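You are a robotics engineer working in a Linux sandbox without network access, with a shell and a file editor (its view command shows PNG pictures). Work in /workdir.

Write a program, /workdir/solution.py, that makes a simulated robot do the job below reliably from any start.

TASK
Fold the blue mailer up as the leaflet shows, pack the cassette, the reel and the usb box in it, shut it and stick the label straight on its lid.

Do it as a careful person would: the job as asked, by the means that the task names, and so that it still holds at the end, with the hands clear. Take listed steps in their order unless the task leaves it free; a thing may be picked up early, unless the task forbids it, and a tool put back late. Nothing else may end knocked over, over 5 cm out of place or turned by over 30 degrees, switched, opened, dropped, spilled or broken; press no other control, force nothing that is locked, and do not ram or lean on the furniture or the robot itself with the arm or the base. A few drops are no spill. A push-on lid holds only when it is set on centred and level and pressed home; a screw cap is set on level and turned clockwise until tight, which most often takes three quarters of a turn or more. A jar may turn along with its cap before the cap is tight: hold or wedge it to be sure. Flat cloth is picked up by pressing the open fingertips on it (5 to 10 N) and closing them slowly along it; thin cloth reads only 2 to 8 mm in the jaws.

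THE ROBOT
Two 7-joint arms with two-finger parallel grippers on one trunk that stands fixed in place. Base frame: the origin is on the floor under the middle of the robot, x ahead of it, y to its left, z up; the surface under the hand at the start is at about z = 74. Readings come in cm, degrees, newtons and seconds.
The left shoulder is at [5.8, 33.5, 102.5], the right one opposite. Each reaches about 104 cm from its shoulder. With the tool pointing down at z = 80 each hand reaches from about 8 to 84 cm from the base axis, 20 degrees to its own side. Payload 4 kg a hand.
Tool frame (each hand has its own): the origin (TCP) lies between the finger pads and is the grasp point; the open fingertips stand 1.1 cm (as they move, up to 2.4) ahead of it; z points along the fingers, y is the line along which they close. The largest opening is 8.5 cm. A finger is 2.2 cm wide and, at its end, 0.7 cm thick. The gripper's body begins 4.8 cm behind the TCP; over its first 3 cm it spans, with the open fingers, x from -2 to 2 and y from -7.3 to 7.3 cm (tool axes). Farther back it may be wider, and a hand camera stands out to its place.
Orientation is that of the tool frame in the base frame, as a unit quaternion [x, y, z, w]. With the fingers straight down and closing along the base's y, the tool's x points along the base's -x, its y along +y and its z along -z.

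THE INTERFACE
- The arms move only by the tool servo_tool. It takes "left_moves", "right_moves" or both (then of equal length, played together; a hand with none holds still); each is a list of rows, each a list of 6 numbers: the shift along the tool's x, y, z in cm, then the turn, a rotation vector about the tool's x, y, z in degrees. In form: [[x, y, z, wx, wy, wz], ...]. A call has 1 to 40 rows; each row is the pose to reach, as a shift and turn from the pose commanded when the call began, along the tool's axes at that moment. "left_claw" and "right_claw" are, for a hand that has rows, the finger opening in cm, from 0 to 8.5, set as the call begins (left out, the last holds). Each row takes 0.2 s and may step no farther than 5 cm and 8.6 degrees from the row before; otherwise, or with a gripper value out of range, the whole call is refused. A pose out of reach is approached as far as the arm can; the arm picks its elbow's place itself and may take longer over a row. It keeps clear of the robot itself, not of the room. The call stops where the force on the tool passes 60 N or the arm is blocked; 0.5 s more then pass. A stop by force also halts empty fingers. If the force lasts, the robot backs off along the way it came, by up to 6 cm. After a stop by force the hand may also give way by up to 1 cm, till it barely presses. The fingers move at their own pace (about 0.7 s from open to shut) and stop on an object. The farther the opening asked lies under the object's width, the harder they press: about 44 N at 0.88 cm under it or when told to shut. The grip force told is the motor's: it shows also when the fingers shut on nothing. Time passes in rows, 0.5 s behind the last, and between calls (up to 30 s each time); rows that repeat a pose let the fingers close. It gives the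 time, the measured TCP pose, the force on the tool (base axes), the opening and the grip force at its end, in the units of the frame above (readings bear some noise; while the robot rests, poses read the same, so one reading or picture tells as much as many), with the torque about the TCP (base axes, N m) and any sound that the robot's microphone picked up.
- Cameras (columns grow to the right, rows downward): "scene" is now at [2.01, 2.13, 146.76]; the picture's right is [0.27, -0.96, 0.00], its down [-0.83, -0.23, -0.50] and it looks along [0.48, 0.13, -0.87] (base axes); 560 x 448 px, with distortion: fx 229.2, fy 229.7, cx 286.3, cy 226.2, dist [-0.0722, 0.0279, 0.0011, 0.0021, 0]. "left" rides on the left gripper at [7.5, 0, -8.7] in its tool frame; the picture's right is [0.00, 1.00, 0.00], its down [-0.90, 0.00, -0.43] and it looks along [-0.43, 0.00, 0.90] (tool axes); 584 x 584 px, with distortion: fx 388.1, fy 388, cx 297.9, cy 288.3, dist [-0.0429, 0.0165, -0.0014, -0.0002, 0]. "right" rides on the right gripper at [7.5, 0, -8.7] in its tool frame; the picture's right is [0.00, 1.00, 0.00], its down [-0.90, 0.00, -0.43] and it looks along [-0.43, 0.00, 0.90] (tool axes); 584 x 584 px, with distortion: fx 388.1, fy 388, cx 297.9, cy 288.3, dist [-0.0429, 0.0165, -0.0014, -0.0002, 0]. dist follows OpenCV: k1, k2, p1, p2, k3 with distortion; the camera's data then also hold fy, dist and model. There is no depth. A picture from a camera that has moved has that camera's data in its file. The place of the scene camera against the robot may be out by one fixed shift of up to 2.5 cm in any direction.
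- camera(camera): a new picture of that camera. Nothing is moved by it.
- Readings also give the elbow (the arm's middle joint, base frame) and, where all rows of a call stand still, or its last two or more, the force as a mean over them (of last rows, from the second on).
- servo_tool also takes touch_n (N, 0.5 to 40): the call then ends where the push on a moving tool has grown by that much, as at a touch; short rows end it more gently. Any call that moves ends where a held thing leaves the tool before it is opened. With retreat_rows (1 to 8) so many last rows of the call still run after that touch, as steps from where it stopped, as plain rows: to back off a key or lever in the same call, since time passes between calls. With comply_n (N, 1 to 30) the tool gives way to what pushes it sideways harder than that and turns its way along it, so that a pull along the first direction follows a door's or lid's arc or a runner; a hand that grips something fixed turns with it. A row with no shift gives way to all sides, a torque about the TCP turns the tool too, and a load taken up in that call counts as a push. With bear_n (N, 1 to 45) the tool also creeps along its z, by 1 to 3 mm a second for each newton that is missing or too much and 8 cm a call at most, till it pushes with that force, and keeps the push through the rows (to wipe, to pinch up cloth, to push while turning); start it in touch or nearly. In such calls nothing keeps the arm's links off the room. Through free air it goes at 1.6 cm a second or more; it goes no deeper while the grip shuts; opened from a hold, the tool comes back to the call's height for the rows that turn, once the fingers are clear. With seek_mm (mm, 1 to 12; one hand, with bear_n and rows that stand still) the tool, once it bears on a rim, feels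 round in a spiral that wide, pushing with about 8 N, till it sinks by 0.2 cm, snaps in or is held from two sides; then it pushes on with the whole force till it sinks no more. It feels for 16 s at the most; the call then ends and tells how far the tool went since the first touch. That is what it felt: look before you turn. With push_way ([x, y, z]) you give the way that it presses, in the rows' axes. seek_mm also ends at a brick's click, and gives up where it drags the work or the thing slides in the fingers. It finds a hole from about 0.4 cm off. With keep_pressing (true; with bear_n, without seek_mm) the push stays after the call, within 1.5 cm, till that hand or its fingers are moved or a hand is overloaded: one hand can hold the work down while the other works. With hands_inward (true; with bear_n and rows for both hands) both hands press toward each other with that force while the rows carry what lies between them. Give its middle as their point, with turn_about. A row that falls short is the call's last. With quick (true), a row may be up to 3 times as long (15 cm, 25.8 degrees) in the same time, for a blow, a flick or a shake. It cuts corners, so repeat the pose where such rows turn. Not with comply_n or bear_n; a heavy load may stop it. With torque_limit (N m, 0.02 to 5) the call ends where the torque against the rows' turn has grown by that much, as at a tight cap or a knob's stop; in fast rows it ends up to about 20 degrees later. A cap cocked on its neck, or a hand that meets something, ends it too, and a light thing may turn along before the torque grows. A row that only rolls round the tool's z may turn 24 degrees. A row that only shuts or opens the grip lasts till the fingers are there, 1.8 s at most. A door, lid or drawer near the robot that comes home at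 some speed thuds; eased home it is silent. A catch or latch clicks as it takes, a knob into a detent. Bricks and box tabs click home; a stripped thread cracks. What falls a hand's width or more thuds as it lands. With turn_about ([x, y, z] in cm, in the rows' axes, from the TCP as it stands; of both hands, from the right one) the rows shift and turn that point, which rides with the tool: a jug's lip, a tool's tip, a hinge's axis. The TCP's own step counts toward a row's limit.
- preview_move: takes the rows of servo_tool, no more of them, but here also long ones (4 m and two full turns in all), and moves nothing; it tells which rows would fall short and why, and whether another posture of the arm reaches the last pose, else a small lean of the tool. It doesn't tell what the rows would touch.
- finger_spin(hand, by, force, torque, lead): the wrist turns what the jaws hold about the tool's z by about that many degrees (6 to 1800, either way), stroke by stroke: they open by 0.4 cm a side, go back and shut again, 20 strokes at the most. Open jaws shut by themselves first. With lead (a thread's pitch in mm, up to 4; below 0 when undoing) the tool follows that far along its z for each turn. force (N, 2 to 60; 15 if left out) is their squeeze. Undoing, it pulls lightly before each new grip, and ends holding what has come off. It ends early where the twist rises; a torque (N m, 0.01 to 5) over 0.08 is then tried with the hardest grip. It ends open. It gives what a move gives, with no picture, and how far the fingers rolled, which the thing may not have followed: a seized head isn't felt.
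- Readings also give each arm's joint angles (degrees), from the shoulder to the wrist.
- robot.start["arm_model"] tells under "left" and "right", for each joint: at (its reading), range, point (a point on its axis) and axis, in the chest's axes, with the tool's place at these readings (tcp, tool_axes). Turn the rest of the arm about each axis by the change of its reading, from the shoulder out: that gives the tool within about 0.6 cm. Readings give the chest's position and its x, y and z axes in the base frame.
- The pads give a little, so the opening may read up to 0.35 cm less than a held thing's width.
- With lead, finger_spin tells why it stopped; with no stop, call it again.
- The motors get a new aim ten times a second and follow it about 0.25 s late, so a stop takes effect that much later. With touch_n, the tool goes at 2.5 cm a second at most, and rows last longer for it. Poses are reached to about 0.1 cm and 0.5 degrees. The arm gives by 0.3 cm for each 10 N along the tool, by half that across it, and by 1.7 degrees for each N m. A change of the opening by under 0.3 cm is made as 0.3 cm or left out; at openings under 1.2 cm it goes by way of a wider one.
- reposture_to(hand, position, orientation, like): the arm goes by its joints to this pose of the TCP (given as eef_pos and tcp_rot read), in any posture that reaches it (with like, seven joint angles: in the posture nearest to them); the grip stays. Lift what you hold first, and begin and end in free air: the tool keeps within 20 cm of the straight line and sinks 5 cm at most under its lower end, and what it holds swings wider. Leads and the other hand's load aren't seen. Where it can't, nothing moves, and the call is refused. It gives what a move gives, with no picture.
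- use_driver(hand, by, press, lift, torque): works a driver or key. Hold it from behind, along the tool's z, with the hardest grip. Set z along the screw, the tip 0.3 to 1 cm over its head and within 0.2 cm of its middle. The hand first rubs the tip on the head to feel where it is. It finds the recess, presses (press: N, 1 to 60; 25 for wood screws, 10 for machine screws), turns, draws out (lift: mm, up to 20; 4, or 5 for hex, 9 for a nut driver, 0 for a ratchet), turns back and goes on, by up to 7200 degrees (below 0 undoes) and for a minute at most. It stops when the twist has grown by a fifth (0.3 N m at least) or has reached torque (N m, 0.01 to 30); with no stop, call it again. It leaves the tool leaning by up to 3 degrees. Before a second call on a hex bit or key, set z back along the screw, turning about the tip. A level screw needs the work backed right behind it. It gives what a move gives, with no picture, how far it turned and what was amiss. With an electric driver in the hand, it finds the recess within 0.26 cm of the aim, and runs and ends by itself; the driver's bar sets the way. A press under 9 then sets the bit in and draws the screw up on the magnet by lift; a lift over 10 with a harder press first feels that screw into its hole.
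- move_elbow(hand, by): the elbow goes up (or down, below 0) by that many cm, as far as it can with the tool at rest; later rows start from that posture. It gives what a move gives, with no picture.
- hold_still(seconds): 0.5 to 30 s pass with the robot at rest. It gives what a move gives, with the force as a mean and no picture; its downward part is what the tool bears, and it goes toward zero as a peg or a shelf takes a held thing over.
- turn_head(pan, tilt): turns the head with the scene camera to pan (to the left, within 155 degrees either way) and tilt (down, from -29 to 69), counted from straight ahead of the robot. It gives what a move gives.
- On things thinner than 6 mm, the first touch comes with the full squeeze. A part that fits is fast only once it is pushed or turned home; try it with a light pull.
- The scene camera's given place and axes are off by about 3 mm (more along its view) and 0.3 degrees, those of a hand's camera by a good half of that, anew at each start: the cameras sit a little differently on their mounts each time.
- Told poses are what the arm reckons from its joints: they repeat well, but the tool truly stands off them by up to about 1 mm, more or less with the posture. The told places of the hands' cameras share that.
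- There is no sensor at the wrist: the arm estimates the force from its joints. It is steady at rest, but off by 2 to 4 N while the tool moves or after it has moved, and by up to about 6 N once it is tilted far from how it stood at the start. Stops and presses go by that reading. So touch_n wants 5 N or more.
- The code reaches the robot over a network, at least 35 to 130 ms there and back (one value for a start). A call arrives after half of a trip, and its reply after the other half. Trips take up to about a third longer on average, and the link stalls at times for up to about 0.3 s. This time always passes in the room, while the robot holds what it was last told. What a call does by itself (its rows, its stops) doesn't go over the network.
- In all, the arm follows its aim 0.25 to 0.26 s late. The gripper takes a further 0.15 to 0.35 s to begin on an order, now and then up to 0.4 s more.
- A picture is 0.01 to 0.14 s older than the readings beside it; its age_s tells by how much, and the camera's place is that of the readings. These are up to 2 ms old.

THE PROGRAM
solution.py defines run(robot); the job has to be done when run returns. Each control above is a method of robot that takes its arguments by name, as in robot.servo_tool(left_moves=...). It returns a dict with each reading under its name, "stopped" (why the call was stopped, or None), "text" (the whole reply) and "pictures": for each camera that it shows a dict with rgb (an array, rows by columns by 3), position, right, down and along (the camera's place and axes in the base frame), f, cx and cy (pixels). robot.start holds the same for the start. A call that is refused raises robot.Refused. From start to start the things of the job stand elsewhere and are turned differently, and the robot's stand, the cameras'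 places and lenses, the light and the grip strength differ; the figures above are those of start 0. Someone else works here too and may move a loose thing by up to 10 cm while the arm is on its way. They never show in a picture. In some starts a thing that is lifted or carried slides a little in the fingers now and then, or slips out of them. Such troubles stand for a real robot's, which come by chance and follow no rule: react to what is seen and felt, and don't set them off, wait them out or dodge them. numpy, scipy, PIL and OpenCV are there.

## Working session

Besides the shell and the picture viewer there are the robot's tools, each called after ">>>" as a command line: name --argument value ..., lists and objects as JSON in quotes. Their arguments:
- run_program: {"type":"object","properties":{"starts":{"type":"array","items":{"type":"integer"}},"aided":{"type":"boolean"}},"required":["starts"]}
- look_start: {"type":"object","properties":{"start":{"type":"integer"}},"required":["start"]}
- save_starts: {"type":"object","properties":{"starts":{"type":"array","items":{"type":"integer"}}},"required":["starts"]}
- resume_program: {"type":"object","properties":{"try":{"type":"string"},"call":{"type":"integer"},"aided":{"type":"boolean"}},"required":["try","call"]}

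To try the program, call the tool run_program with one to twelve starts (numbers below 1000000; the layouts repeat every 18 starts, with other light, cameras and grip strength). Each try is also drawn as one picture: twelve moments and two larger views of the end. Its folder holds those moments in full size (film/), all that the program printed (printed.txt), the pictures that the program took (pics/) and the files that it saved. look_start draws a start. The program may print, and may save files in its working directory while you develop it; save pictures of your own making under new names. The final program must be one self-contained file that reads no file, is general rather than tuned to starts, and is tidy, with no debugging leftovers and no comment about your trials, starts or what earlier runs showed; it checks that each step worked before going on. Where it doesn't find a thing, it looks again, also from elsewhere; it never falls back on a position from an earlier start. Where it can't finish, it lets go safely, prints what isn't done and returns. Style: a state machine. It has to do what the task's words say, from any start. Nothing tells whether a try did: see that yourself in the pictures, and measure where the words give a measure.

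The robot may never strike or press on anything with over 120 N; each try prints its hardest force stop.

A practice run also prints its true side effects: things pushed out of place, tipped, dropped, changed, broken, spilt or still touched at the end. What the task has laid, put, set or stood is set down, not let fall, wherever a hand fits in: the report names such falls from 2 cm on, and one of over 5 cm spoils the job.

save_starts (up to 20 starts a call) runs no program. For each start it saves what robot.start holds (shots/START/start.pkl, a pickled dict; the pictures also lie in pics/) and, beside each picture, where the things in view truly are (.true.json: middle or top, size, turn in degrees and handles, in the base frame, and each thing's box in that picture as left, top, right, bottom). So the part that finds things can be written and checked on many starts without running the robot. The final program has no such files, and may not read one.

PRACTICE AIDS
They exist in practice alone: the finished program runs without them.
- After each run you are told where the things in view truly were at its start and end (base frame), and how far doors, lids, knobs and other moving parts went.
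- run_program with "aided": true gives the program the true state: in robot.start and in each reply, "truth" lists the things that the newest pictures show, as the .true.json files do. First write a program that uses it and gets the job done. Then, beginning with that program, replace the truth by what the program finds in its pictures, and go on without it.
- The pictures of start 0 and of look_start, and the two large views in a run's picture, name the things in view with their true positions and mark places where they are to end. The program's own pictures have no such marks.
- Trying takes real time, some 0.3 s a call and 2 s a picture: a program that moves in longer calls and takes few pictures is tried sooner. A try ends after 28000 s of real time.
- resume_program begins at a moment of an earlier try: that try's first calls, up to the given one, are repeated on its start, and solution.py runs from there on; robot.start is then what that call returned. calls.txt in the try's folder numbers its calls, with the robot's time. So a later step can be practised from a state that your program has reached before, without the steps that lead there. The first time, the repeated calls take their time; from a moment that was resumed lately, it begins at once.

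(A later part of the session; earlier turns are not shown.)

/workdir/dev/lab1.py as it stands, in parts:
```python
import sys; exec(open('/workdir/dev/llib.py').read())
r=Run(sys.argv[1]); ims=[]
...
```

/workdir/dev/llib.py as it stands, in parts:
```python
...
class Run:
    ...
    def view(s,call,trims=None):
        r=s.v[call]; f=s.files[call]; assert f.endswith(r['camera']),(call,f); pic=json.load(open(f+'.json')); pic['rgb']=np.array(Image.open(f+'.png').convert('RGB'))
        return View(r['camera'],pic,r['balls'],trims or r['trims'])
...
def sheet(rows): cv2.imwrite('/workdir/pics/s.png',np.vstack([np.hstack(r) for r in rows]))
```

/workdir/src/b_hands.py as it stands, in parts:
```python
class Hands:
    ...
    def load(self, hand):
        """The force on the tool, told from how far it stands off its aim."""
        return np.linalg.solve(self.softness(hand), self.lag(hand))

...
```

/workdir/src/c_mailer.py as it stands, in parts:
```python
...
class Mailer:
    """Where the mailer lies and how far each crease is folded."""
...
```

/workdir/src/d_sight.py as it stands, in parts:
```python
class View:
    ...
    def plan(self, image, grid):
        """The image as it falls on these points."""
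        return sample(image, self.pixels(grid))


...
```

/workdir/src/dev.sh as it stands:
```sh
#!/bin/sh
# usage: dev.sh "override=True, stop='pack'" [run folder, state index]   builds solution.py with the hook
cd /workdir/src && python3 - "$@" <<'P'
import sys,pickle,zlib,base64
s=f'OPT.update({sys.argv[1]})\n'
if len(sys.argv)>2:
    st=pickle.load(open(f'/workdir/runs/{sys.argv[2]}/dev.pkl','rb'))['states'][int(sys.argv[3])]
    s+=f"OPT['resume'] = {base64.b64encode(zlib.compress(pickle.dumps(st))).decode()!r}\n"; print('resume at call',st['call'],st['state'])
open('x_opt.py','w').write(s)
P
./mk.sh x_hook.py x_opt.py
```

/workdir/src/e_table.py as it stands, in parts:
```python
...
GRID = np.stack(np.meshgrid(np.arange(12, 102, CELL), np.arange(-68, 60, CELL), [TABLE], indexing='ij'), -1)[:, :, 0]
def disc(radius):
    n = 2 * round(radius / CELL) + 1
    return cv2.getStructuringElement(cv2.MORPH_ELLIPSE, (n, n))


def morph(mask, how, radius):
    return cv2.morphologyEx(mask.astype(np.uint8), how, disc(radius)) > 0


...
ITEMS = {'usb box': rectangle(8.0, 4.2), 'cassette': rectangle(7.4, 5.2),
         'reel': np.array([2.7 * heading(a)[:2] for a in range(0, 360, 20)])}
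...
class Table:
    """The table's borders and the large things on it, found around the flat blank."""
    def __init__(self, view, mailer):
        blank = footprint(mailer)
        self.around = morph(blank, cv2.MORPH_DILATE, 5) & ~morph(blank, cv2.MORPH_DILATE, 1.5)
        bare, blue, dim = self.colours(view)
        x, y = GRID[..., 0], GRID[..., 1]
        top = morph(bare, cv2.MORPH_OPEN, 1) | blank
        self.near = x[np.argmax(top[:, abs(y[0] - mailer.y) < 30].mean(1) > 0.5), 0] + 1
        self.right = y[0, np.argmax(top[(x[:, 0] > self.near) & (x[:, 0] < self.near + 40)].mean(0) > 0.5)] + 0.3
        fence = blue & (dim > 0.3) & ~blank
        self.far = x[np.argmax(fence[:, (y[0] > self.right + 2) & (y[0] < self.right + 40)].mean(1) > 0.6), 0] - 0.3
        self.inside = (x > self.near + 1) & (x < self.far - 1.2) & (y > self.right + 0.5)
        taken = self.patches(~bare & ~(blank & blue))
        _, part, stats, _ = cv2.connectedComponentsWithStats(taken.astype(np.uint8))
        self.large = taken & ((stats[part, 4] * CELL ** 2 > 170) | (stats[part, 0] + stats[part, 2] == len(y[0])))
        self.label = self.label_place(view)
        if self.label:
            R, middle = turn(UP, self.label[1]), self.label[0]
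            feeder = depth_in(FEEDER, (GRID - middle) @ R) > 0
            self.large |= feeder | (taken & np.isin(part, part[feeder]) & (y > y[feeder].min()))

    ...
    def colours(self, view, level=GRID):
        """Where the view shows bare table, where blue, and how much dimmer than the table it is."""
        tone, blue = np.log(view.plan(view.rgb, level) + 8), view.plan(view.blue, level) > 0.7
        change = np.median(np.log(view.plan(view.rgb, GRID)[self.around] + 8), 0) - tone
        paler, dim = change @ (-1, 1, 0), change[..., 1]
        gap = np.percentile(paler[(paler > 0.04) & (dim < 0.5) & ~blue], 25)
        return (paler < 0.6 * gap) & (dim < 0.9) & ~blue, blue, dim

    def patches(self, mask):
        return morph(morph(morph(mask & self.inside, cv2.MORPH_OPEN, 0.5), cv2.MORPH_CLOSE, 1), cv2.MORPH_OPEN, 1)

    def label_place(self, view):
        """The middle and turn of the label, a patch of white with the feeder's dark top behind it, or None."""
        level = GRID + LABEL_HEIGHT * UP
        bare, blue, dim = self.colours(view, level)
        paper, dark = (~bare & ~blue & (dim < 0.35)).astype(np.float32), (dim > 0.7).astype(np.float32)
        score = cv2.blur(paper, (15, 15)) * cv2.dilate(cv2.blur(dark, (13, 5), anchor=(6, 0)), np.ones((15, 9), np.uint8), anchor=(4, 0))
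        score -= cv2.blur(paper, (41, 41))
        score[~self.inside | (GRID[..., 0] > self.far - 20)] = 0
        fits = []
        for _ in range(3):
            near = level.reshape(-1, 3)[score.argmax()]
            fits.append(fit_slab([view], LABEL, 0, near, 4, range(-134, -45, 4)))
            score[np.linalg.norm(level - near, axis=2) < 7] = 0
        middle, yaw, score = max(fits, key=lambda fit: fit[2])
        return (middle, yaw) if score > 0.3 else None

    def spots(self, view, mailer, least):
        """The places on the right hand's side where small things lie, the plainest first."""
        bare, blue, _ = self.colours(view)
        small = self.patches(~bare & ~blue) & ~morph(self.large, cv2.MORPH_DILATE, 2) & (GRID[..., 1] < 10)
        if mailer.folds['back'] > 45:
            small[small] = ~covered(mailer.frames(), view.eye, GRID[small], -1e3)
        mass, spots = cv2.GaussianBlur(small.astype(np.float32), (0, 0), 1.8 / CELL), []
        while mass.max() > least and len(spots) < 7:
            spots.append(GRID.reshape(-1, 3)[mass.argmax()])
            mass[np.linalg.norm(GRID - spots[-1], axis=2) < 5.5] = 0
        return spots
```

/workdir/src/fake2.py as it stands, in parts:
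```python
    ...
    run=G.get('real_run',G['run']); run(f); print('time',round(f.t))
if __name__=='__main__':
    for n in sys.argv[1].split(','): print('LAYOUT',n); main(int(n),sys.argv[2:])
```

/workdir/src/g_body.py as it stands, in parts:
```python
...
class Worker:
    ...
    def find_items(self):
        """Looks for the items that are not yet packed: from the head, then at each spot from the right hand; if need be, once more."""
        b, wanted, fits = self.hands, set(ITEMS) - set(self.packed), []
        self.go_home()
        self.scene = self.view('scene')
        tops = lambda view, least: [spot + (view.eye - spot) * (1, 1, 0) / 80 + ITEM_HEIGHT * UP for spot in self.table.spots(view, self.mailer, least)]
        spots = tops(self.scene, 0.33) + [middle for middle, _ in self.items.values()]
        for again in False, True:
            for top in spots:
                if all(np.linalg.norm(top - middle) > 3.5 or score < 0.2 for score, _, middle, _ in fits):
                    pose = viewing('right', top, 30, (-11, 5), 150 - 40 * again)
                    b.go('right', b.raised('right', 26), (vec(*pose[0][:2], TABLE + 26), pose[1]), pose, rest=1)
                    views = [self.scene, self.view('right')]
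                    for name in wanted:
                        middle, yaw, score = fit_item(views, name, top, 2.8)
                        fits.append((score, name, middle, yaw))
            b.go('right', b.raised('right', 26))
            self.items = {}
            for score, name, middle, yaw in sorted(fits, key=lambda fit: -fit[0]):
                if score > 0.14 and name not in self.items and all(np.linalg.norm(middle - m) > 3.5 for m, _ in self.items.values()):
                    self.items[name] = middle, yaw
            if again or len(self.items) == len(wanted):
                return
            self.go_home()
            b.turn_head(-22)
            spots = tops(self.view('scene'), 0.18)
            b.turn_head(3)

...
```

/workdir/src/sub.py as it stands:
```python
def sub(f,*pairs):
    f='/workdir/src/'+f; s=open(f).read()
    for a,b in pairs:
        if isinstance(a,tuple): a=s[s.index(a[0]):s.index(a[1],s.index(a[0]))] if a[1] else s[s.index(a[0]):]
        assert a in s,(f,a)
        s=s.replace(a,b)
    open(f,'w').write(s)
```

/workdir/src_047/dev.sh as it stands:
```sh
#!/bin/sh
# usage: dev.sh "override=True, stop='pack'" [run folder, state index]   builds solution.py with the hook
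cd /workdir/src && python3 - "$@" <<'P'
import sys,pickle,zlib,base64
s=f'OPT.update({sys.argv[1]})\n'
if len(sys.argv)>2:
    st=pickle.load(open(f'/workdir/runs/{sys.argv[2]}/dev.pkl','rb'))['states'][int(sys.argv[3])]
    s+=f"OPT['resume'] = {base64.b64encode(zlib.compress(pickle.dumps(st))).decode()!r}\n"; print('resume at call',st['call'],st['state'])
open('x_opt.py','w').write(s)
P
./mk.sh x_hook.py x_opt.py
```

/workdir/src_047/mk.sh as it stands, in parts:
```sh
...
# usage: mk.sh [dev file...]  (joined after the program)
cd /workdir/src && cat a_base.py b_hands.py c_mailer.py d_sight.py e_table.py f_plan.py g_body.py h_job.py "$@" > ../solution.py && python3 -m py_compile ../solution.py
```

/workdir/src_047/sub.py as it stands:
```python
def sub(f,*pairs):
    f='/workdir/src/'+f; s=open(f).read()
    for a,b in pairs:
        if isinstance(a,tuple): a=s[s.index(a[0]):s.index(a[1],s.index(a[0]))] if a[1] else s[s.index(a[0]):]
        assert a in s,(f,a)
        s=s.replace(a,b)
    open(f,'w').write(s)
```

```bash
cd /workdir; sed -n 13,24p runs/048_start62/log.txt | cut -c1-90; sed -n 41,53p runs/048_start62/log.txt | cut -c1-90; sed -n 1,200p dev/llib.py | cut -c1-200; ls runs/048_start62/pics | grep png | sed -n 9,30p | tr '\n' ' '
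```

```text
  16 30s go_home:937<find_items:957 l[46.0,35.0,104.0]F[-0,-0,1]w0.0 r[46.0,-35.0,104.0]F[
  17 31s go_home:939<find_items:957 l[46.0,35.0,104.0]F[-0,-0,1]w0.0 |   
  18 32s go_home:939<find_items:957 r[46.0,-35.0,104.0]F[2,0,-1]w0.0 |   
  20 35s find_items:965<find_items:1764 r[47.6,-9.4,95.3]F[1,-0,-1]w0.0 |   
  22 38s find_items:965<find_items:1764 r[60.6,-13.9,95.4]F[2,1,1]w0.0 |   
  24 39s find_items:970<find_items:1764 r[60.5,-13.9,100.0]F[3,1,-2]w0.0 |   
  25 40s go_home:937<find_items:977 l[46.0,35.0,104.0]F[-1,2,1]w0.0 r[60.5,-13.9,100.0]F[3
  26 41s go_home:939<find_items:977 l[46.0,35.0,104.0]F[-1,1,1]w0.0 |   
  27 43s go_home:939<find_items:977 r[46.0,-35.0,104.0]F[3,0,1]w0.0 |   
  28 44s find_items:978<find_items:1764  |   
  30 46s find_items:980<find_items:1764  |   
  31 47s find_items:970<find_items:1764 r[46.0,-35.0,104.0]F[2,-0,1]w0.0 |   
  48 65s go_home:937<find_items:957 l[46.0,35.0,104.0]F[-1,1,0]w0.0 r[46.0,-35.0,104.0]F[2
  49 66s go_home:939<find_items:957 l[46.0,35.0,104.0]F[-0,1,-0]w0.0 |   
  50 66s go_home:939<find_items:957 r[46.0,-35.0,104.0]F[2,-1,1]w0.0 |   
  52 69s find_items:965<find_items:1764 r[47.7,-9.4,95.3]F[2,0,1]w0.0 |   
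  54 72s find_items:965<find_items:1764 r[60.6,-13.9,95.4]F[0,1,1]w0.0 |   
  56 74s find_items:970<find_items:1764 r[60.5,-13.9,100.0]F[2,-0,-0]w0.0 |   
  57 74s go_home:937<find_items:977 l[46.0,35.0,104.0]F[0,1,0]w0.0 r[60.6,-14.0,100.0]F[2,
  58 75s go_home:939<find_items:977 l[46.0,35.0,104.0]F[0,1,1]w0.0 |   
  59 77s go_home:939<find_items:977 r[45.9,-35.0,104.0]F[2,-0,0]w0.0 |   
  60 79s find_items:978<find_items:1764  |   
  62 80s find_items:980<find_items:1764  |   
  63 83s find_items:965<find_items:1764 r[34.6,-17.4,95.2]F[2,-1,0]w0.0 |   
  65 84s find_items:970<find_items:1764 r[34.6,-17.4,100.1]F[2,-0,0]w0.0 |   
import pickle, glob, time, sys, os, json
from PIL import Image
for f in ('a_base','b_hands','c_mailer','d_sight','e_table','f_plan'):
    exec(compile(open(f'/workdir/src/{f}.py').read(), f, 'exec'))
def short(n): return ''.join(w[0] for w in n.split()).upper() if ' ' in n else n
class Run:
    def __init__(s,name):
        s.dir=f'/workdir/runs/{name}'; s.name=name; s.d=pickle.load(open(s.dir+'/dev.pkl','rb')); s.v={r['call']:r for r in s.d['looks'] if r['kind']=='view'}
        s.files=dict(zip(sorted(s.v),[f[:-4] for f in sorted(glob.glob(s.dir+'/pics/*.png'),key=lambda f:int(os.path.basename(f).split('_')[0])) if not os.path.basename(f).startswith('000')]))
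        s.looks={r['calls'][0]:r for r in s.d['looks'] if r['kind']=='look'}
    def view(s,call,trims=None):
        r=s.v[call]; f=s.files[call]; assert f.endswith(r['camera']),(call,f); pic=json.load(open(f+'.json')); pic['rgb']=np.array(Image.open(f+'.png').convert('RGB'))
        return View(r['camera'],pic,r['balls'],trims or r['trims'])
    def views(s,n): t=s.v[n]['trims']; return [s.view(c,t) for c in s.looks[n]['calls']]
def draw(view,M,zoom=1,reach=0.35,crop=0):
    im=cv2.resize(view.rgb[...,::-1].astype(np.uint8),None,fx=zoom,fy=zoom,interpolation=cv2.INTER_CUBIC); c=Contour(M,view); f,w=c.measure(reach)
    for uv,r,ww,ff in zip(c.uv,c.rim,w,f):
        col=((0,255,0) if r else (0,255,255)) if ww>0.1 and abs(ff)<0.25 else ((0,0,255) if r else (255,0,255))
        cv2.circle(im,tuple(np.round(((uv+0.5)*zoom-0.5)*8).astype(int)),8,col,-1,cv2.LINE_AA,3)
    if crop:
        m=view.pixels(M.point(0,2,4))*zoom; im=cv2.getRectSubPix(im,crop,tuple(map(float,m)))
    return im
def sheet(rows): cv2.imwrite('/workdir/pics/s.png',np.vstack([np.hstack(r) for r in rows]))
023_scene.png 025_right.png 028_right.png 035_scene.png 041_scene.png 043_right.png 046_right.png 053_scene.png 059_scene.png 061_right.png 064_right.png 071_scene.png 074_right.png 078_right.png 092_scene.png 094_right.png 108_scene.png 114_scene.png 115_left.png 116_right.png 120_scene.png 122_right.png 
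```

```bash
cd /workdir; cat > /tmp/a.py <<'E'
exec(open('/workdir/dev/llib.py').read())
import zlib
r=Run('048_start62'); st=r.d['states'][1]; t=Table.__new__(Table); t.__dict__.update(pickle.loads(zlib.decompress(st['table']))); M=Mailer(*st['mailer'])
print(t.near,t.far,t.right)
rows=[]
for c in (19,29):
    v=r.view(c); bare,blue,dim=t.colours(v); pl=v.plan(v.rgb,GRID)[::-1,::-1,::-1].astype(np.uint8)
    m=np.stack([bare*120,t.large*255,t.patches(~bare&~blue)*255],-1)[::-1,::-1].astype(np.uint8)
    rows.append([cv2.resize(x,None,fx=2,fy=2,interpolation=0) for x in (pl,m)]); print(np.round(t.spots(v,M,0.18),0).tolist())
sheet(rows)
E
python3 /tmp/a.py
```

```text
23.5 74.2 -33.2
[[52.0, -12.0, 74.0], [66.0, -16.0, 74.0], [35.0, -23.0, 74.0]]
[[52.0, -11.0, 74.0], [66.0, -16.0, 74.0]]
```

View /workdir/pics/s.png

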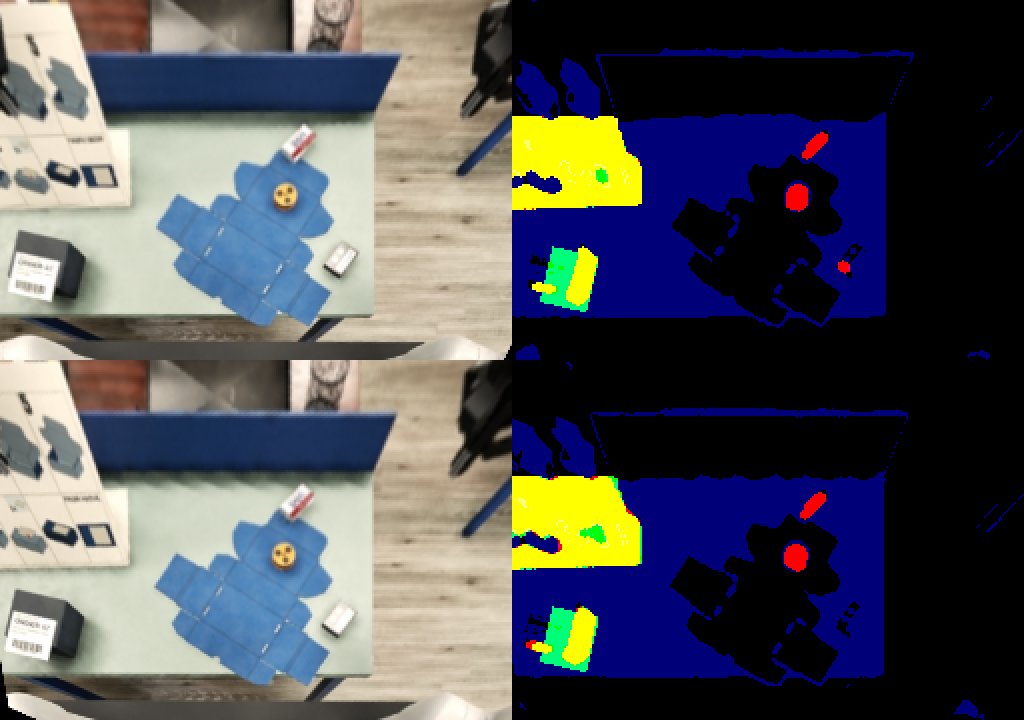

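```bash
cd /workdir; cat > dev/spot1.py <<'E'
exec(open('/workdir/dev/llib.py').read())
import zlib
def cases():
    for d in sorted(glob.glob('/workdir/runs/04[5-9]*')+glob.glob('/workdir/runs/0[6-9]*')):
        try: r=Run(os.path.basename(d))
        except Exception: continue
        if not r.d['states'] or r.d['states'][0]['state'][0]!='survey': continue
        for c,v in r.v.items():
            if v['camera']=='scene' and v['by']=='find_items':
                st=[s for s in r.d['states'] if s['call']<c and s['mailer']]
                if not st: continue
                st=st[-1]; t=Table.__new__(Table); t.__dict__.update(pickle.loads(zlib.decompress(st['table'])))
                T={n:v['T'][n]['centre'] for n in ITEMS if n in v['T'] and n not in st['rest']['packed']}
                try: yield r.name,c,r.view(c),t,Mailer(*st['mailer']),T
                except AssertionError: pass
if __name__=='__main__':
    miss=[];false=[];n=0
    for name,c,v,t,M,T in cases():
        n+=1
        for least in (0.33,0.18):
            S=[s+(v.eye-s)*(1,1,0)/80 for s in t.spots(v,M,least)]
            m=[k[:3] for k,p in T.items() if not any(np.linalg.norm(s[:2]-p[:2])<2.9 for s in S)]
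            f=[np.round(s[:2]).astype(int).tolist() for s in S if not any(np.linalg.norm(s[:2]-p[:2])<6 for p in T.values())]
            if m: miss.append(f'{name[1:3]}/{name[9:]}@{c}:{least}{"".join(m)}')
            if f and len(T)==3: false.append(f'{name[1:3]}/{name[9:]}@{c}:{least}{f}'.replace(' ',''))
    print(n,'MISS',*miss); print('FALSE',*false)
E
python3 dev/spot1.py
```

```text
46 MISS 47/30@348:0.33usb 47/30@348:0.18usb 47/30@357:0.33usb 47/30@357:0.18usb 47/30@366:0.33usb 47/30@366:0.18usb 47/30@375:0.33usb 47/30@375:0.18usb 47/30@384:0.33usb 47/30@384:0.18usb 47/30@393:0.33usb 47/30@393:0.18usb 47/30@402:0.33usb 47/30@402:0.18usb 47/30@411:0.33usb 47/30@411:0.18usb 47/30@420:0.33usb 47/30@420:0.18usb 47/30@429:0.33usb 47/30@429:0.18usb 47/30@438:0.33usb 47/30@438:0.18usb 47/30@447:0.33usb 47/30@447:0.18usb 47/30@456:0.33usb 47/30@456:0.18usb 48/50@19:0.33cas 48/50@19:0.18cas 48/53@113:0.33usb 48/53@113:0.18usb 48/53@123:0.33usb 48/53@123:0.18usb 48/62@19:0.33cas 48/62@19:0.18cas 48/62@29:0.33cas 48/62@29:0.18cas 48/62@35:0.33cas 48/62@35:0.18cas 48/62@45:0.33cas 48/62@45:0.18cas 48/62@51:0.33cas 48/62@61:0.33cas 48/62@61:0.18cas
FALSE 47/42@339:0.18[[83,-28]] 48/52@20:0.18[[77,-21]] 48/52@82:0.18[[76,-22]] 48/52@111:0.18[[76,-22]] 48/52@140:0.18[[76,-22]]
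```

```bash
cd /workdir/src; python3 - <<'E'
from sub import sub
sub('e_table.py',("""        bare, blue, _ = self.colours(view)
        small = self.patches(~bare & ~blue) &""","""        bare, blue, dim = self.colours(view)
        bright = cv2.morphologyEx(np.maximum(-dim, 0), cv2.MORPH_TOPHAT, disc(4.5)) > 0.06
        small = self.patches((~bare | bright) & ~blue) &"""))
E
cd ..; python3 dev/spot1.py | sed 's/47\/30@[0-9]*:0.[0-9]*usb //g'; grep -n "ITEMS" runs/047_start30/log.txt | sed -n '1p;2p;3p;$p' | cut -c1-150; python3 - <<'E'
exec(open('/workdir/dev/llib.py').read())
r=Run('047_start30'); print(r.v[348]['T']['usb box'], [s['mailer'][:3] for s in r.d['states']][-1])
E
```

```text
46 MISS 47/30@75:0.33usbcasree 47/30@75:0.18usbcasree 48/50@19:0.33cas 48/50@19:0.18cas 48/52@20:0.33usbcas 48/52@20:0.18usbcas 48/53@113:0.33usb 48/53@113:0.18usb 48/53@123:0.33usb 48/53@123:0.18usb 48/62@102:0.33ree 48/62@102:0.18ree
FALSE 47/30@19:0.33[[47,-21],[42,-20]] 47/30@19:0.18[[47,-21],[42,-20],[50,-26]] 47/30@75:0.33[[40,-29],[28,-4],[52,-20],[33,-22],[45,-29],[27,-10]] 47/30@75:0.18[[40,-29],[28,-4],[52,-20],[33,-22],[45,-29],[27,-10]] 47/30@348:0.33[[33,-15]] 47/30@348:0.18[[33,-15],[34,-10],[26,-11]] 47/30@357:0.33[[32,-15]] 47/30@357:0.18[[32,-15],[35,-10]] 47/30@375:0.33[[32,-15]] 47/30@375:0.18[[32,-15],[26,-12]] 47/30@393:0.18[[32,-15],[26,-12]] 47/30@438:0.33[[33,-16]] 47/30@438:0.18[[33,-16]] 47/30@447:0.33[[32,-15]] 47/30@447:0.18[[32,-15],[35,-10]] 47/32@19:0.33[[58,-22],[63,-20]] 47/32@19:0.18[[58,-22],[63,-20]] 47/37@20:0.33[[31,-16],[51,-35],[31,-28],[31,-10]] 47/37@20:0.18[[31,-16],[51,-35],[31,-28],[31,-10]] 47/37@80:0.33[[59,-29],[32,-12]] 47/37@80:0.18[[59,-29],[32,-12]] 47/40@20:0.33[[52,-19],[33,-27],[30,-44],[27,-3]] 47/40@20:0.18[[52,-19],[33,-27],[30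,-44],[27,-3]] 47/42@19:0.33[[55,-16],[37,-17],[59,-12]] 47/42@19:0.18[[55,-16],[37,-17],[59,-12]] 47/42@339:0.33[[36,-10],[36,-5]] 47/42@339:0.18[[36,-10],[36,-5],[63,-31]] 47/45@19:0.33[[41,-33],[66,-14],[41,-9]] 47/45@19:0.18[[41,-33],[66,-14],[41,-9]] 48/48@20:0.33[[46,-21],[41,-21],[26,-6]] 48/48@20:0.18[[46,-21],[41,-21],[26,-6]] 48/48@60:0.33[[47,-21],[27,-12],[42,-21],[26,-6]] 48/48@60:0.18[[47,-21],[27,-12],[42,-21],[26,-6]] 48/48@86:0.33[[46,-21],[27,-12],[41,-21],[26,-6]] 48/48@86:0.18[[46,-21],[27,-12],[41,-21],[26,-6]] 48/48@111:0.33[[43,-21],[27,-12],[40,-26],[49,-20]] 48/48@111:0.18[[43,-21],[27,-12],[40,-26],[49,-20]] 48/49@20:0.33[[51,-27],[66,-30],[41,-15],[62,-40]] 48/49@20:0.18[[51,-27],[66,-30],[41,-15],[62,-40]] 48/51@20:0.33[[41,-25]] 48/51@20:0.18[[41,-25]] 48/52@20:0.33[[52,-26],[59,-26],[49,-21],[66,-34]] 48/52@20:0.18[[52,-26],[59,-26],[49,-21],[66,-34]] 48/52@82:0.33[[42,-33],[33,-22]] 48/52@82:0.18[[42,-33],[33,-22]] 48/52@111:0.33[[42,-33],[33,-22]] 48/52@111:0.18[[42,-33],[33,-22]] 48/52@140:0.33[[42,-33],[33,-22]] 48/52@140:0.18[[42,-33],[33,-22]] 48/53@20:0.33[[37,2],[36,-3],[35,-17]] 48/53@20:0.18[[37,2],[36,-3],[35,-17]] 48/53@60:0.33[[37,2],[36,-3],[36,-17]] 48/53@60:0.18[[37,2],[36,-3],[36,-17],[40,7]] 48/53@87:0.33[[37,2],[36,-3],[36,-17]] 48/53@87:0.18[[37,2],[36,-3],[36,-17],[37,7]] 48/53@113:0.33[[37,2],[36,-3],[36,-17]] 48/53@113:0.18[[37,2],[36,-3],[36,-17],[38,7]] 48/53@123:0.33[[37,0],[36,-17],[35,-5]] 48/53@123:0.18[[37,0],[36,-17],[35,-5],[40,4]] 48/56@19:0.33[[35,-16],[40,-19],[26,-15],[32,-11]] 48/56@19:0.18[[35,-16],[40,-19],[26,-15],[32,-11]] 48/62@29:0.33[[39,-19]] 48/62@29:0.18[[39,-19]] 48/62@45:0.33[[39,-19]] 48/62@45:0.18[[39,-19]] 48/62@51:0.18[[39,-20]] 48/62@61:0.33[[40,-19]] 48/62@61:0.18[[40,-19]] 48/62@102:0.33[[53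,-22],[39,-29],[28,-3],[28,-10]] 48/62@102:0.18[[53,-22],[39,-29],[28,-3],[28,-10]]
20:ITEMS reel:68.6,-27.3,3(off -0.1,-0.1,-0) cassette:29.4,-14.5,82(off -0.1,0.1,0) UB:43.5,-27.6,2(off -0.0,-0.1,-0)
71:ITEMS reel:68.3,-20.6,2(off -0.1,-0.1,-0) cassette:29.6,-28.6,-0(off -0.0,-0.0,0) UB:54.5,-28.1,0(off -0.0,-0.0,0)
334:ITEMS reel:28.0,-20.3,2(off -0.0,0.1,0) cassette:29.5,-28.6,1(off -0.1,0.0,-0)
430:ITEMS reel:28.0,-20.2,2(off -0.0,0.0,0) cassette:29.4,-28.6,0(off -0.0,0.0,0)Traceback (most recent call last):
  File "<stdin>", line 2, in <module>
TypeError: 'NoneType' object is not subscriptable
```

```bash
cd /workdir/src; python3 - <<'E'
from sub import sub
sub('e_table.py',("""        bare, blue, dim = self.colours(view)
        bright = cv2.morphologyEx(np.maximum(-dim, 0), cv2.MORPH_TOPHAT, disc(4.5)) > 0.06
        small = self.patches((~bare | bright) & ~blue) &""","""        bare, blue, _ = self.colours(view)
        small = self.patches(~bare & ~blue) &"""))
E
cd ..; cat > /tmp/a.py <<'E'
__name__='x'
exec(open('/workdir/dev/spot1.py').read())
C=[c for c in cases() if not (c[0]=='047_start30' and c[1]>360) and not (c[0]=='048_start53' and c[1]>100)]
def colours(self, view, level=GRID):
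    tone, blue = np.log(view.plan(view.rgb, level) + 8), view.plan(view.blue, level) > 0.7
    change = np.median(np.log(view.plan(view.rgb, GRID)[self.around] + 8), 0) - tone
    paler, dim = change @ (-1, 1, 0), change[..., 1]
    gap = np.percentile(paler[(paler > 0.04) & (dim < 0.5) & ~blue], 25); GAP.append(round(float(gap),2))
    return (paler < K*gap) & (dim < 0.9) & ~blue, blue, dim
Table.colours=colours
for K in (0.6,0.45,0.35,0.25):
    GAP=[]; miss=[]; false=0
    for name,c,v,t,M,T in C:
        S=[s+(v.eye-s)*(1,1,0)/80 for s in t.spots(v,M,0.33)]
        m=[k[:3] for k,p in T.items() if not any(np.linalg.norm(s[:2]-p[:2])<2.9 for s in S)]
        false+=len([s for s in S if not any(np.linalg.norm(s[:2]-p[:2])<6 for p in T.values())])*(len(T)==3)
        if m: miss.append(f'{name[9:]}@{c}{"".join(m)}')
    print(K,false,miss)
print(sorted(set(GAP)))
name,c,v,t,M,T=[c for c in C if c[0]=='047_start30'][2]; print(c,T,M.x,M.y)
name,c,v2,t,M,T=[c for c in C if c[0]=='048_start50'][0]; print(c,T)
sheet([[x.plan(x.rgb,GRID)[::-1,::-1,::-1].astype(np.uint8).repeat(2,0).repeat(2,1) for x in (v,v2)]])
E
python3 /tmp/a.py
```

```text
0.6 0 ['30@348usb', '30@357usb', '50@19cas', '62@19cas', '62@29cas', '62@35cas', '62@45cas', '62@51cas', '62@61cas']
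0.45 1 ['30@348usb', '30@357usb', '50@19cas']
0.35 10 ['30@348usb', '30@357usb', '50@19cas']
0.25 60 ['30@348usb', '30@357usb', '40@20usb', '42@339usbcas', '45@19usbcas', '50@19usbcasree']
[0.05, 0.06, 0.07, 0.08, 0.09, 0.1, 0.11, 0.12, 0.13]
348 {'usb box': [45.5, -3.7, 75.1], 'cassette': [29.4, -28.6, 74.8], 'reel': [28.0, -20.2, 74.8]} 45.39563652368833 -3.7363446221477803
19 {'usb box': [70.5, -22.6, 74.8], 'cassette': [59.8, -31.7, 74.8], 'reel': [52.3, -18.3, 74.8]}
```

View /workdir/pics/s.png

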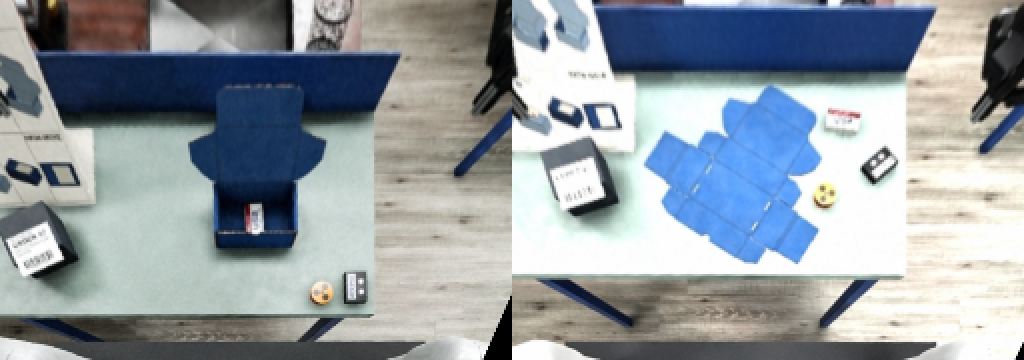

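```bash
cd /workdir/src; python3 - <<'E'
from sub import sub
sub('e_table.py',("""        bare, blue, _ = self.colours(view)
        small = self.patches(~bare & ~blue) & ~morph(self.large, cv2.MORPH_DILATE, 2) & (GRID[..., 1] < 10)
""","""        bare, blue, dim = self.colours(view, leeway=0.47)
        odd = (~bare | (dim > 0.7)) & ~morph(morph(blue, cv2.MORPH_OPEN, 1), cv2.MORPH_DILATE, 0.5) & self.inside & (GRID[..., 1] < 10)
        small = morph(morph(odd, cv2.MORPH_CLOSE, 1.5), cv2.MORPH_OPEN, 1) & ~morph(self.large, cv2.MORPH_DILATE, 2)
"""),
("def colours(self, view, level=GRID):","def colours(self, view, level=GRID, leeway=0.6):"),("(paler < 0.6 * gap)","(paler < leeway * gap)"),
("""        taken = self.patches(~bare & ~(blank & blue))
""","""        taken = morph(morph(morph(~bare & ~(blank & blue) & self.inside, cv2.MORPH_OPEN, 0.5), cv2.MORPH_CLOSE, 1), cv2.MORPH_OPEN, 1)
"""),
(("    def patches(self, mask):","    def label_place("),""))
E
cd ..; cat > dev/spot2.py <<'E'
__name__='x'
exec(open('/workdir/dev/spot1.py').read())
C=[c for c in cases() if not (c[0]=='047_start30' and c[1]>360) and not (c[0]=='048_start53' and c[1]>100)]
for least in (0.45,0.33,0.18):
    miss=[]; false=[]
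    for name,c,v,t,M,T in C:
        S=[s+(v.eye-s)*(1,1,0)/80 for s in t.spots(v,M,least)]
        m=[k[:3] for k,p in T.items() if not any(np.linalg.norm(s[:2]-p[:2])<2.9 for s in S)]
        false+=[f'{name[9:]}@{c}:{s[0]:.0f},{s[1]:.0f}' for s in S if len(T)==3 and not any(np.linalg.norm(s[:2]-p[:2])<6 for p in T.values())]
        if m: miss.append(f'{name[9:]}@{c}{"".join(m)}')
    print(least,len(C),len(false),*false[:12],'MISS',*miss[:12])
E
python3 dev/spot2.py
```

```text
0.45 33 3 42@19:80,-20 52@140:77,-21 56@19:72,-26 MISS 30@348usb 30@357usb
0.33 33 9 42@19:80,-20 42@339:81,5 52@20:77,-19 52@82:77,-21 52@111:77,-21 52@140:77,-21 56@19:72,-26 62@19:72,-17 62@61:72,-18 MISS 30@348usb 30@357usb
0.18 33 27 37@20:77,-33 37@20:77,-41 37@80:78,-40 42@19:80,-20 42@19:82,-11 42@339:81,5 42@339:82,-25 42@339:81,-0 52@20:77,-19 52@20:78,-26 52@82:77,-21 52@111:77,-21 MISS 30@348usb 30@357usb
```

```bash
cd /workdir/src; python3 - <<'E'
from sub import sub
sub('e_table.py',("& self.inside & (GRID[..., 1] < 10)","& self.inside & (GRID[..., 0] < self.far - 3) & (GRID[..., 1] < 10)"))
sub('g_body.py',("tops(self.scene, 0.33)","tops(self.scene, 0.4)"),("tops(self.view('scene'), 0.18)","tops(self.view('scene'), 0.2)"))
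E
cd ..; python3 dev/spot2.py | cut -c1-200; grep STATE runs/047_start42/log.txt | tail -22 | awk '{printf "%s:%s%s ", $2,$3,($4=="call"?"":$4)}'; python3 - <<'E'
import pickle,zlib
s=pickle.load(open('/workdir/runs/047_start42/dev.pkl','rb'))['states'][-1]; print(s['rest'].keys(), pickle.loads(zlib.decompress(s['table'])).keys())
s=pickle.load(open('/workdir/runs/048_start50/dev.pkl','rb'))['states'][-1]; t=pickle.loads(zlib.decompress(s['table'])); print(s['rest'].keys(), t['near'],t['far'],t['right'],t['label'])
E
```

```text
0.45 33 0 MISS 30@348usb 30@357usb
0.33 33 0 MISS 30@348usb 30@357usb
0.18 33 3 53@60:76,-32 53@87:78,-31 62@51:71,-18 MISS 30@348usb 30@357usb
38:pry_sideleft 39:raise_sideleft 40:raise_sideleft 41:roll_sideleft 42:roll_sideleft 43:pack 44:pack 45:pack 46:pack 47:pack 48:pack 49:tuck 50:tuck 51:wingright 52:wingright 53:wingleft 54:wingleft 55:shut 56:shut 57:fetch_label 58:lay_label 59:rub_label dict_keys(['held', 'skew', 'items', 'packed']) dict_keys(['around', 'near', 'right', 'far', 'inside', 'large', 'label'])
dict_keys(['held', 'skew', 'items', 'parked', 'packed', 'expected', 'fixed']) 32.5 83.7 -38.7 None
```

```bash
cd /workdir/src; ./dev.sh "fails=2" 047_start42 57
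```

```text
resume at call 458 ('fetch_label',)
```

>>> resume_program --try "047_start42" --call 458 --aided true

```text
start 42: the program ran to its end; ended at 1014 s after 57 calls; force stops 0; side effects: none; picture: runs/058_start42/film.png
truly, at the start (base frame, cm): blue mailer middle [45.4, 0.3, 74.1], turned -85.0 degrees; cassette middle [76.5, -14.8, 74.8], turned -70.0 degrees; blue mailer inside top [45.8, 0.3, 74.3], turned -85.0 degrees; reel middle [45.3, -29.3, 74.8], turned -78.0 degrees; usb box middle [64.8, -19.9, 74.8], turned 152.0 degrees; label middle [50.0, 43.0, 81.5], turned -73.0 degrees; blue mailer right inner wall middle [47.2, -19.3, 74.1], turned to 0.0 degrees (shut 90.0, open 0.0); blue mailer right wall top middle [46.9, -15.8, 74.1], turned to 0.0 degrees (shut 90.0, open 0.0); blue mailer right outer wall middle [46.6, -12.3, 74.1], turned to -0.0 degrees (shut 90.0, open 0.0); blue mailer right back ear middle [55.2, -10.3, 74.1], turned to 0.0 degrees (shut 90.0, open 0.0); blue mailer right front ear middle [37.7, -12.0, 74.1], turned to -0.0 degrees (shut 90.0, open 0.0); blue mailer left inner wall middle [43.5, 19.9, 74.1], turned to 0.0 degrees (shut 90.0, open 0.0); blue mailer left wall top middle [43.8, 16.4, 74.1], turned to 0.0 degrees (shut 90.0, open 0.0); blue mailer left back ear middle [53.0, 12.6, 74.1], turned to 0.0 degrees (shut 90.0, open 0.0); blue mailer left outer wall middle [44.2, 12.8, 74.1], turned to -0.0 degrees (shut 90.0, open 0.0); blue mailer right lid wing middle [64.0, -8.6, 74.1], turned to 0.0 degrees (shut 90.0, open 0.0)
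truly, at the end (base frame, cm): label middle [47.2, -3.7, 80.6], turned -87.0 degrees; label feeder middle [53.6, 44.1, 77.7], turned -73.0 degrees; blue mailer right wall top middle [47.4, -10.7, 80.7], turned to 88.9 degrees (shut 90.0, open 0.0); blue mailer right outer wall middle [47.5, -11.0, 77.4], turned to 89.6 degrees (shut 90.0, open 0.0); blue mailer right front ear middle [44.3, -10.8, 77.3], turned to 89.5 degrees (shut 90.0, open 0.0); blue mailer left wall top middle [46.7, 7.3, 80.7], turned to 82.6 degrees (shut 90.0, open 0.0); blue mailer right inner wall middle [47.4, -10.3, 77.5], turned to 90.5 degrees (shut 90.0, open 0.0); blue mailer right lid wing middle [47.5, -9.4, 78.1], turned to 101.7 degrees (shut 90.0, open 0.0); blue mailer left outer wall middle [46.7, 7.7, 77.4], turned to 89.6 degrees (shut 90.0, open 0.0); blue mailer left inner wall middle [46.7, 7.0, 77.5], turned to 96.8 degrees (shut 90.0, open 0.0); blue mailer left front ear middle [43.5, 7.2, 77.3], turned to 89.5 degrees (shut 90.0, open 0.0); blue mailer left lid wing middle [46.9, 6.0, 78.1], turned to 101.9 degrees (shut 90.0, open 0.0); leaflet middle [73.1, 55.0, 87.3], turned -90.0 degrees; blue mailer lid middle [47.1, -1.7, 80.4], turned to 91.4 degrees (shut 90.0, open 0.0); blue mailer front wall middle [41.4, -1.9, 77.4], turned to 89.4 degrees (shut 90.0, open 0.0); blue mailer tuck flap middle [41.7, -1.9, 77.3], turned to 88.2 degrees (shut 90.0, open 0.0)
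truly, parts that move: blue mailer right inner wall turns from 90 (shut) to 0 (open) degrees: 0 at the start, 0 to 108.7 on the way, 90.5 at the end; blue mailer right wall top turns from 90 (shut) to 0 (open) degrees: 0 at the start, 0 to 91.5 on the way, 88.9 at the end; blue mailer right outer wall turns from 90 (shut) to 0 (open) degrees: -0 at the start, -0 to 90.4 on the way, 89.6 at the end; blue mailer right back ear turns from 90 (shut) to 0 (open) degrees: 0 at the start, -77.3 to 140.8 on the way, 89.5 at the end; blue mailer right front ear turns from 90 (shut) to 0 (open) degrees: -0 at the start, -78.1 to 152.3 on the way, 89.5 at the end; blue mailer left inner wall turns from 90 (shut) to 0 (open) degrees: 0 at the start, -0.1 to 136.2 on the way, 96.8 at the end; blue mailer left wall top turns from 90 (shut) to 0 (open) degrees: 0 at the start, 0 to 87 on the way, 82.6 at the end; blue mailer left back ear turns from 90 (shut) to 0 (open) degrees: 0 at the start, -77.3 to 146.8 on the way, 89.5 at the end
Not done: the label does not lie straight in its place on the lid.
```

```bash
cd /workdir; cut -c1-210 runs/058_start42/log.txt | sed 's/ [a-z_]*:[0-9]*<//' | awk 'NR>4' | grep -v "rub_label:" | head -50; grep "rub_label:" runs/058_start42/log.txt | sed -n '2,8p' | cut -c1-160; python3 - <<'E'
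import pickle
T=pickle.load(open('/workdir/runs/058_start42/dev.pkl','rb'))['T']; print(T['label']); print(T['lid'],T['blue mailer'])
E
```

```text
  462 922sfetch_label:1595 r[46.1,-35.0,104.0]F[-1,1,1]w0.00g29 |   
  464 924s fetch_label:1599 l[48.9,38.3,105.3]F[1,-1,-1]w0.00g32 |   
  466 929s fetch_label:1605 l[45.9,34.9,104.0]F[-1,-2,0]w0.00g32 r[49.3,31.8,83.1]F[3,-1,4]w2.59g0 |   
  467 931s fetch_label:1606 r[48.5,36.1,82.3]F[3,1,2]w2.59g0 |   
  468 932s fetch_label:1607 r[48.4,36.1,82.6]F[0,0,1]w0.03g33 |  label@50.0,43.0,82.0,-72.0t5  
  469 935s fetch_label:1608 r[48.5,36.1,89.9]F[0,-0,2]w0.03g34 |  label@49.9,42.5,87.4,-69.0t28  
  470 940s fetch_label:1609 r[45.0,0.4,93.4]F[3,0,2]w0.03g33 |  label@47.7,6.3,90.8,-81.0t29  
STATE 2 lay_label call 470 t 940
  472 944s lay_label:1632 l[45.8,-0.0,96.5]F[-1,-0,0]w0.00g32 r[43.7,-9.5,91.0]F[3,0,2]w0.03g33 |  label@47.2,-3.7,89.2,-88.0t23  
  473 945s lay_label:1634 r[43.8,-9.5,88.0]F[1,-1,2]w0.03g33 |  label@47.2,-3.7,86.1,-88.0t24  
  474 948s lay_label:1635 r[43.8,-9.5,82.1]F[3,1,2]w0.03g33 |  label@47.2,-3.3,81.2,-88.0t7  
  476 950s lay_label:1643 l[47.4,-2.7,85.2]F[-0,-1,-0]w0.00g32 |   
  477 952s lay_label:1644 l[47.3,-2.6,83.3]F[-3,2,12]w0.00g32 |   
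  478 954s lay_label:1645 l[47.3,-2.7,83.2]F[-1,-0,9]w0.00g32 r[43.8,-9.4,82.7]F[4,0,5]w1.15g0 |  label@47.2,-3.3,81.5,-87.0t2  
  479 956s lay_label:1646 l[47.3,-2.7,83.2]F[-1,-0,9]w0.00g32 r[43.4,-14.4,83.4]F[1,-1,1]w1.20g0 |  label@47.2,-3.5,80.7,-87.0t2  
  480 957s lay_label:1647 l[47.3,-2.7,83.2]F[-1,-0,9]w0.00g32 r[43.0,-17.4,93.5]F[3,1,-0]w1.20g0 |   
  481 959slay_label:1648 l[47.4,-2.7,93.3]F[-0,-2,-2]w0.00g32 |   
  482 961slay_label:1649 l[43.9,13.6,99.1]F[-1,-2,1]w0.00g33 r[44.0,-16.4,99.1]F[2,0,1]w0.00g33 |   
LOOK 483 47.1,-1.6,-87.3 front=98 back=91 lid=91 tuck=85 LO=90 LT=82 LI=97 LBE=84 LFE=82 LW=102 RO=90 RT=89 RI=91 RBE=85 RFE=87 RW=102 cpu0.7  || off 0.03,0.14,-0.3 front-9 tuck+3 LFE+7
STATE 3 rub_label call 482 t 961
LOOK 507 47.0,-1.8,-87.4 front=99 back=91 lid=92 tuck=85 LO=90 LT=82 LI=97 LBE=84 LFE=83 LW=102 RO=89 RT=88 RI=90 RBE=85 RFE=86 RW=101 cpu1.9  || off 0.04,0.16,-0.2 front-9 tuck+4 LFE+6 RFE+4
STATE 4 finish call 506 t 1001
  510 1005s finish:1675 l[45.8,-0.4,96.7]F[1,-2,-1]w0.00g32 |   
  512 1006sfinish:1677 l[45.8,-0.4,98.1]F[1,-2,-0]w0.00g32 r[44.0,-16.7,99.1]F[0,1,0]w0.00g33 |   
  513 1009sfinish:1677 l[45.9,34.9,104.1]F[1,-2,0]w0.00g32 |   
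  514 1013sfinish:1677 r[46.0,-35.0,104.0]F[2,0,0]w0.00g33 |   
  515 1014sfinish:1677 r[46.0,-35.0,104.0]F[2,0,0]w0.00g32 |   
  487 966s rub_label:1658 l[46.6,5.7,82.7]F[-2,-0,9]w0.00g32 |   
  488 967s rub_label:1658 l[46.6,5.7,82.7]F[-0,0,15]w0.00g33 |   
  489 969s rub_label:1661 l[46.6,5.7,82.7]F[-0,-0,15]w0.00g32 r[47.2,-0.1,84.6]F[-1,-2,0]w0.00g33 |   
  490 972s rub_label:1662 l[46.6,5.6,82.7]F[0,-1,14]w0.00g31 r[47.4,-8.6,82.7]F[1,6,9]w0.00g33 |   
  491 973s rub_label:1663 l[46.6,5.6,82.7]F[0,-1,14]w0.00g32 r[47.5,-9.1,84.7]F[1,0,-1]w0.00g33 |   
  492 974s rub_label:1661 l[46.6,5.6,82.7]F[-0,-1,15]w0.00g32 r[49.0,-0.0,84.7]F[2,-0,2]w0.00g33 |   
  493 978s rub_label:1662 l[46.6,5.6,82.7]F[0,-1,14]w0.00g32 r[49.2,-8.6,82.8]F[2,6,10]w0.00g33 |   
{'name': 'label', 'centre': [47.2, -3.7, 80.6], 'size': [10.0, 9.1, 0.0], 'yaw': -87.0, 'tilt': 2, 'foot_top_z': [80.4, 80.8]}
{'name': 'blue mailer lid', 'centre': [47.1, -1.7, 80.4], 'moves': 'turns', 'axis': [0.04, -1.0, 0.0], 'pivot': [52.6, -1.5, 80.6], 'now': 91.4, 'shut_open': [90.0, 0.0]} {'name': 'blue mailer', 'centre': [47.1, -1.7, 74.1], 'size': [18.6, 11.3, 0.3], 'yaw': -88.0, 'tilt': 0, 'foot_top_z': [74.0, 74.3]}
```

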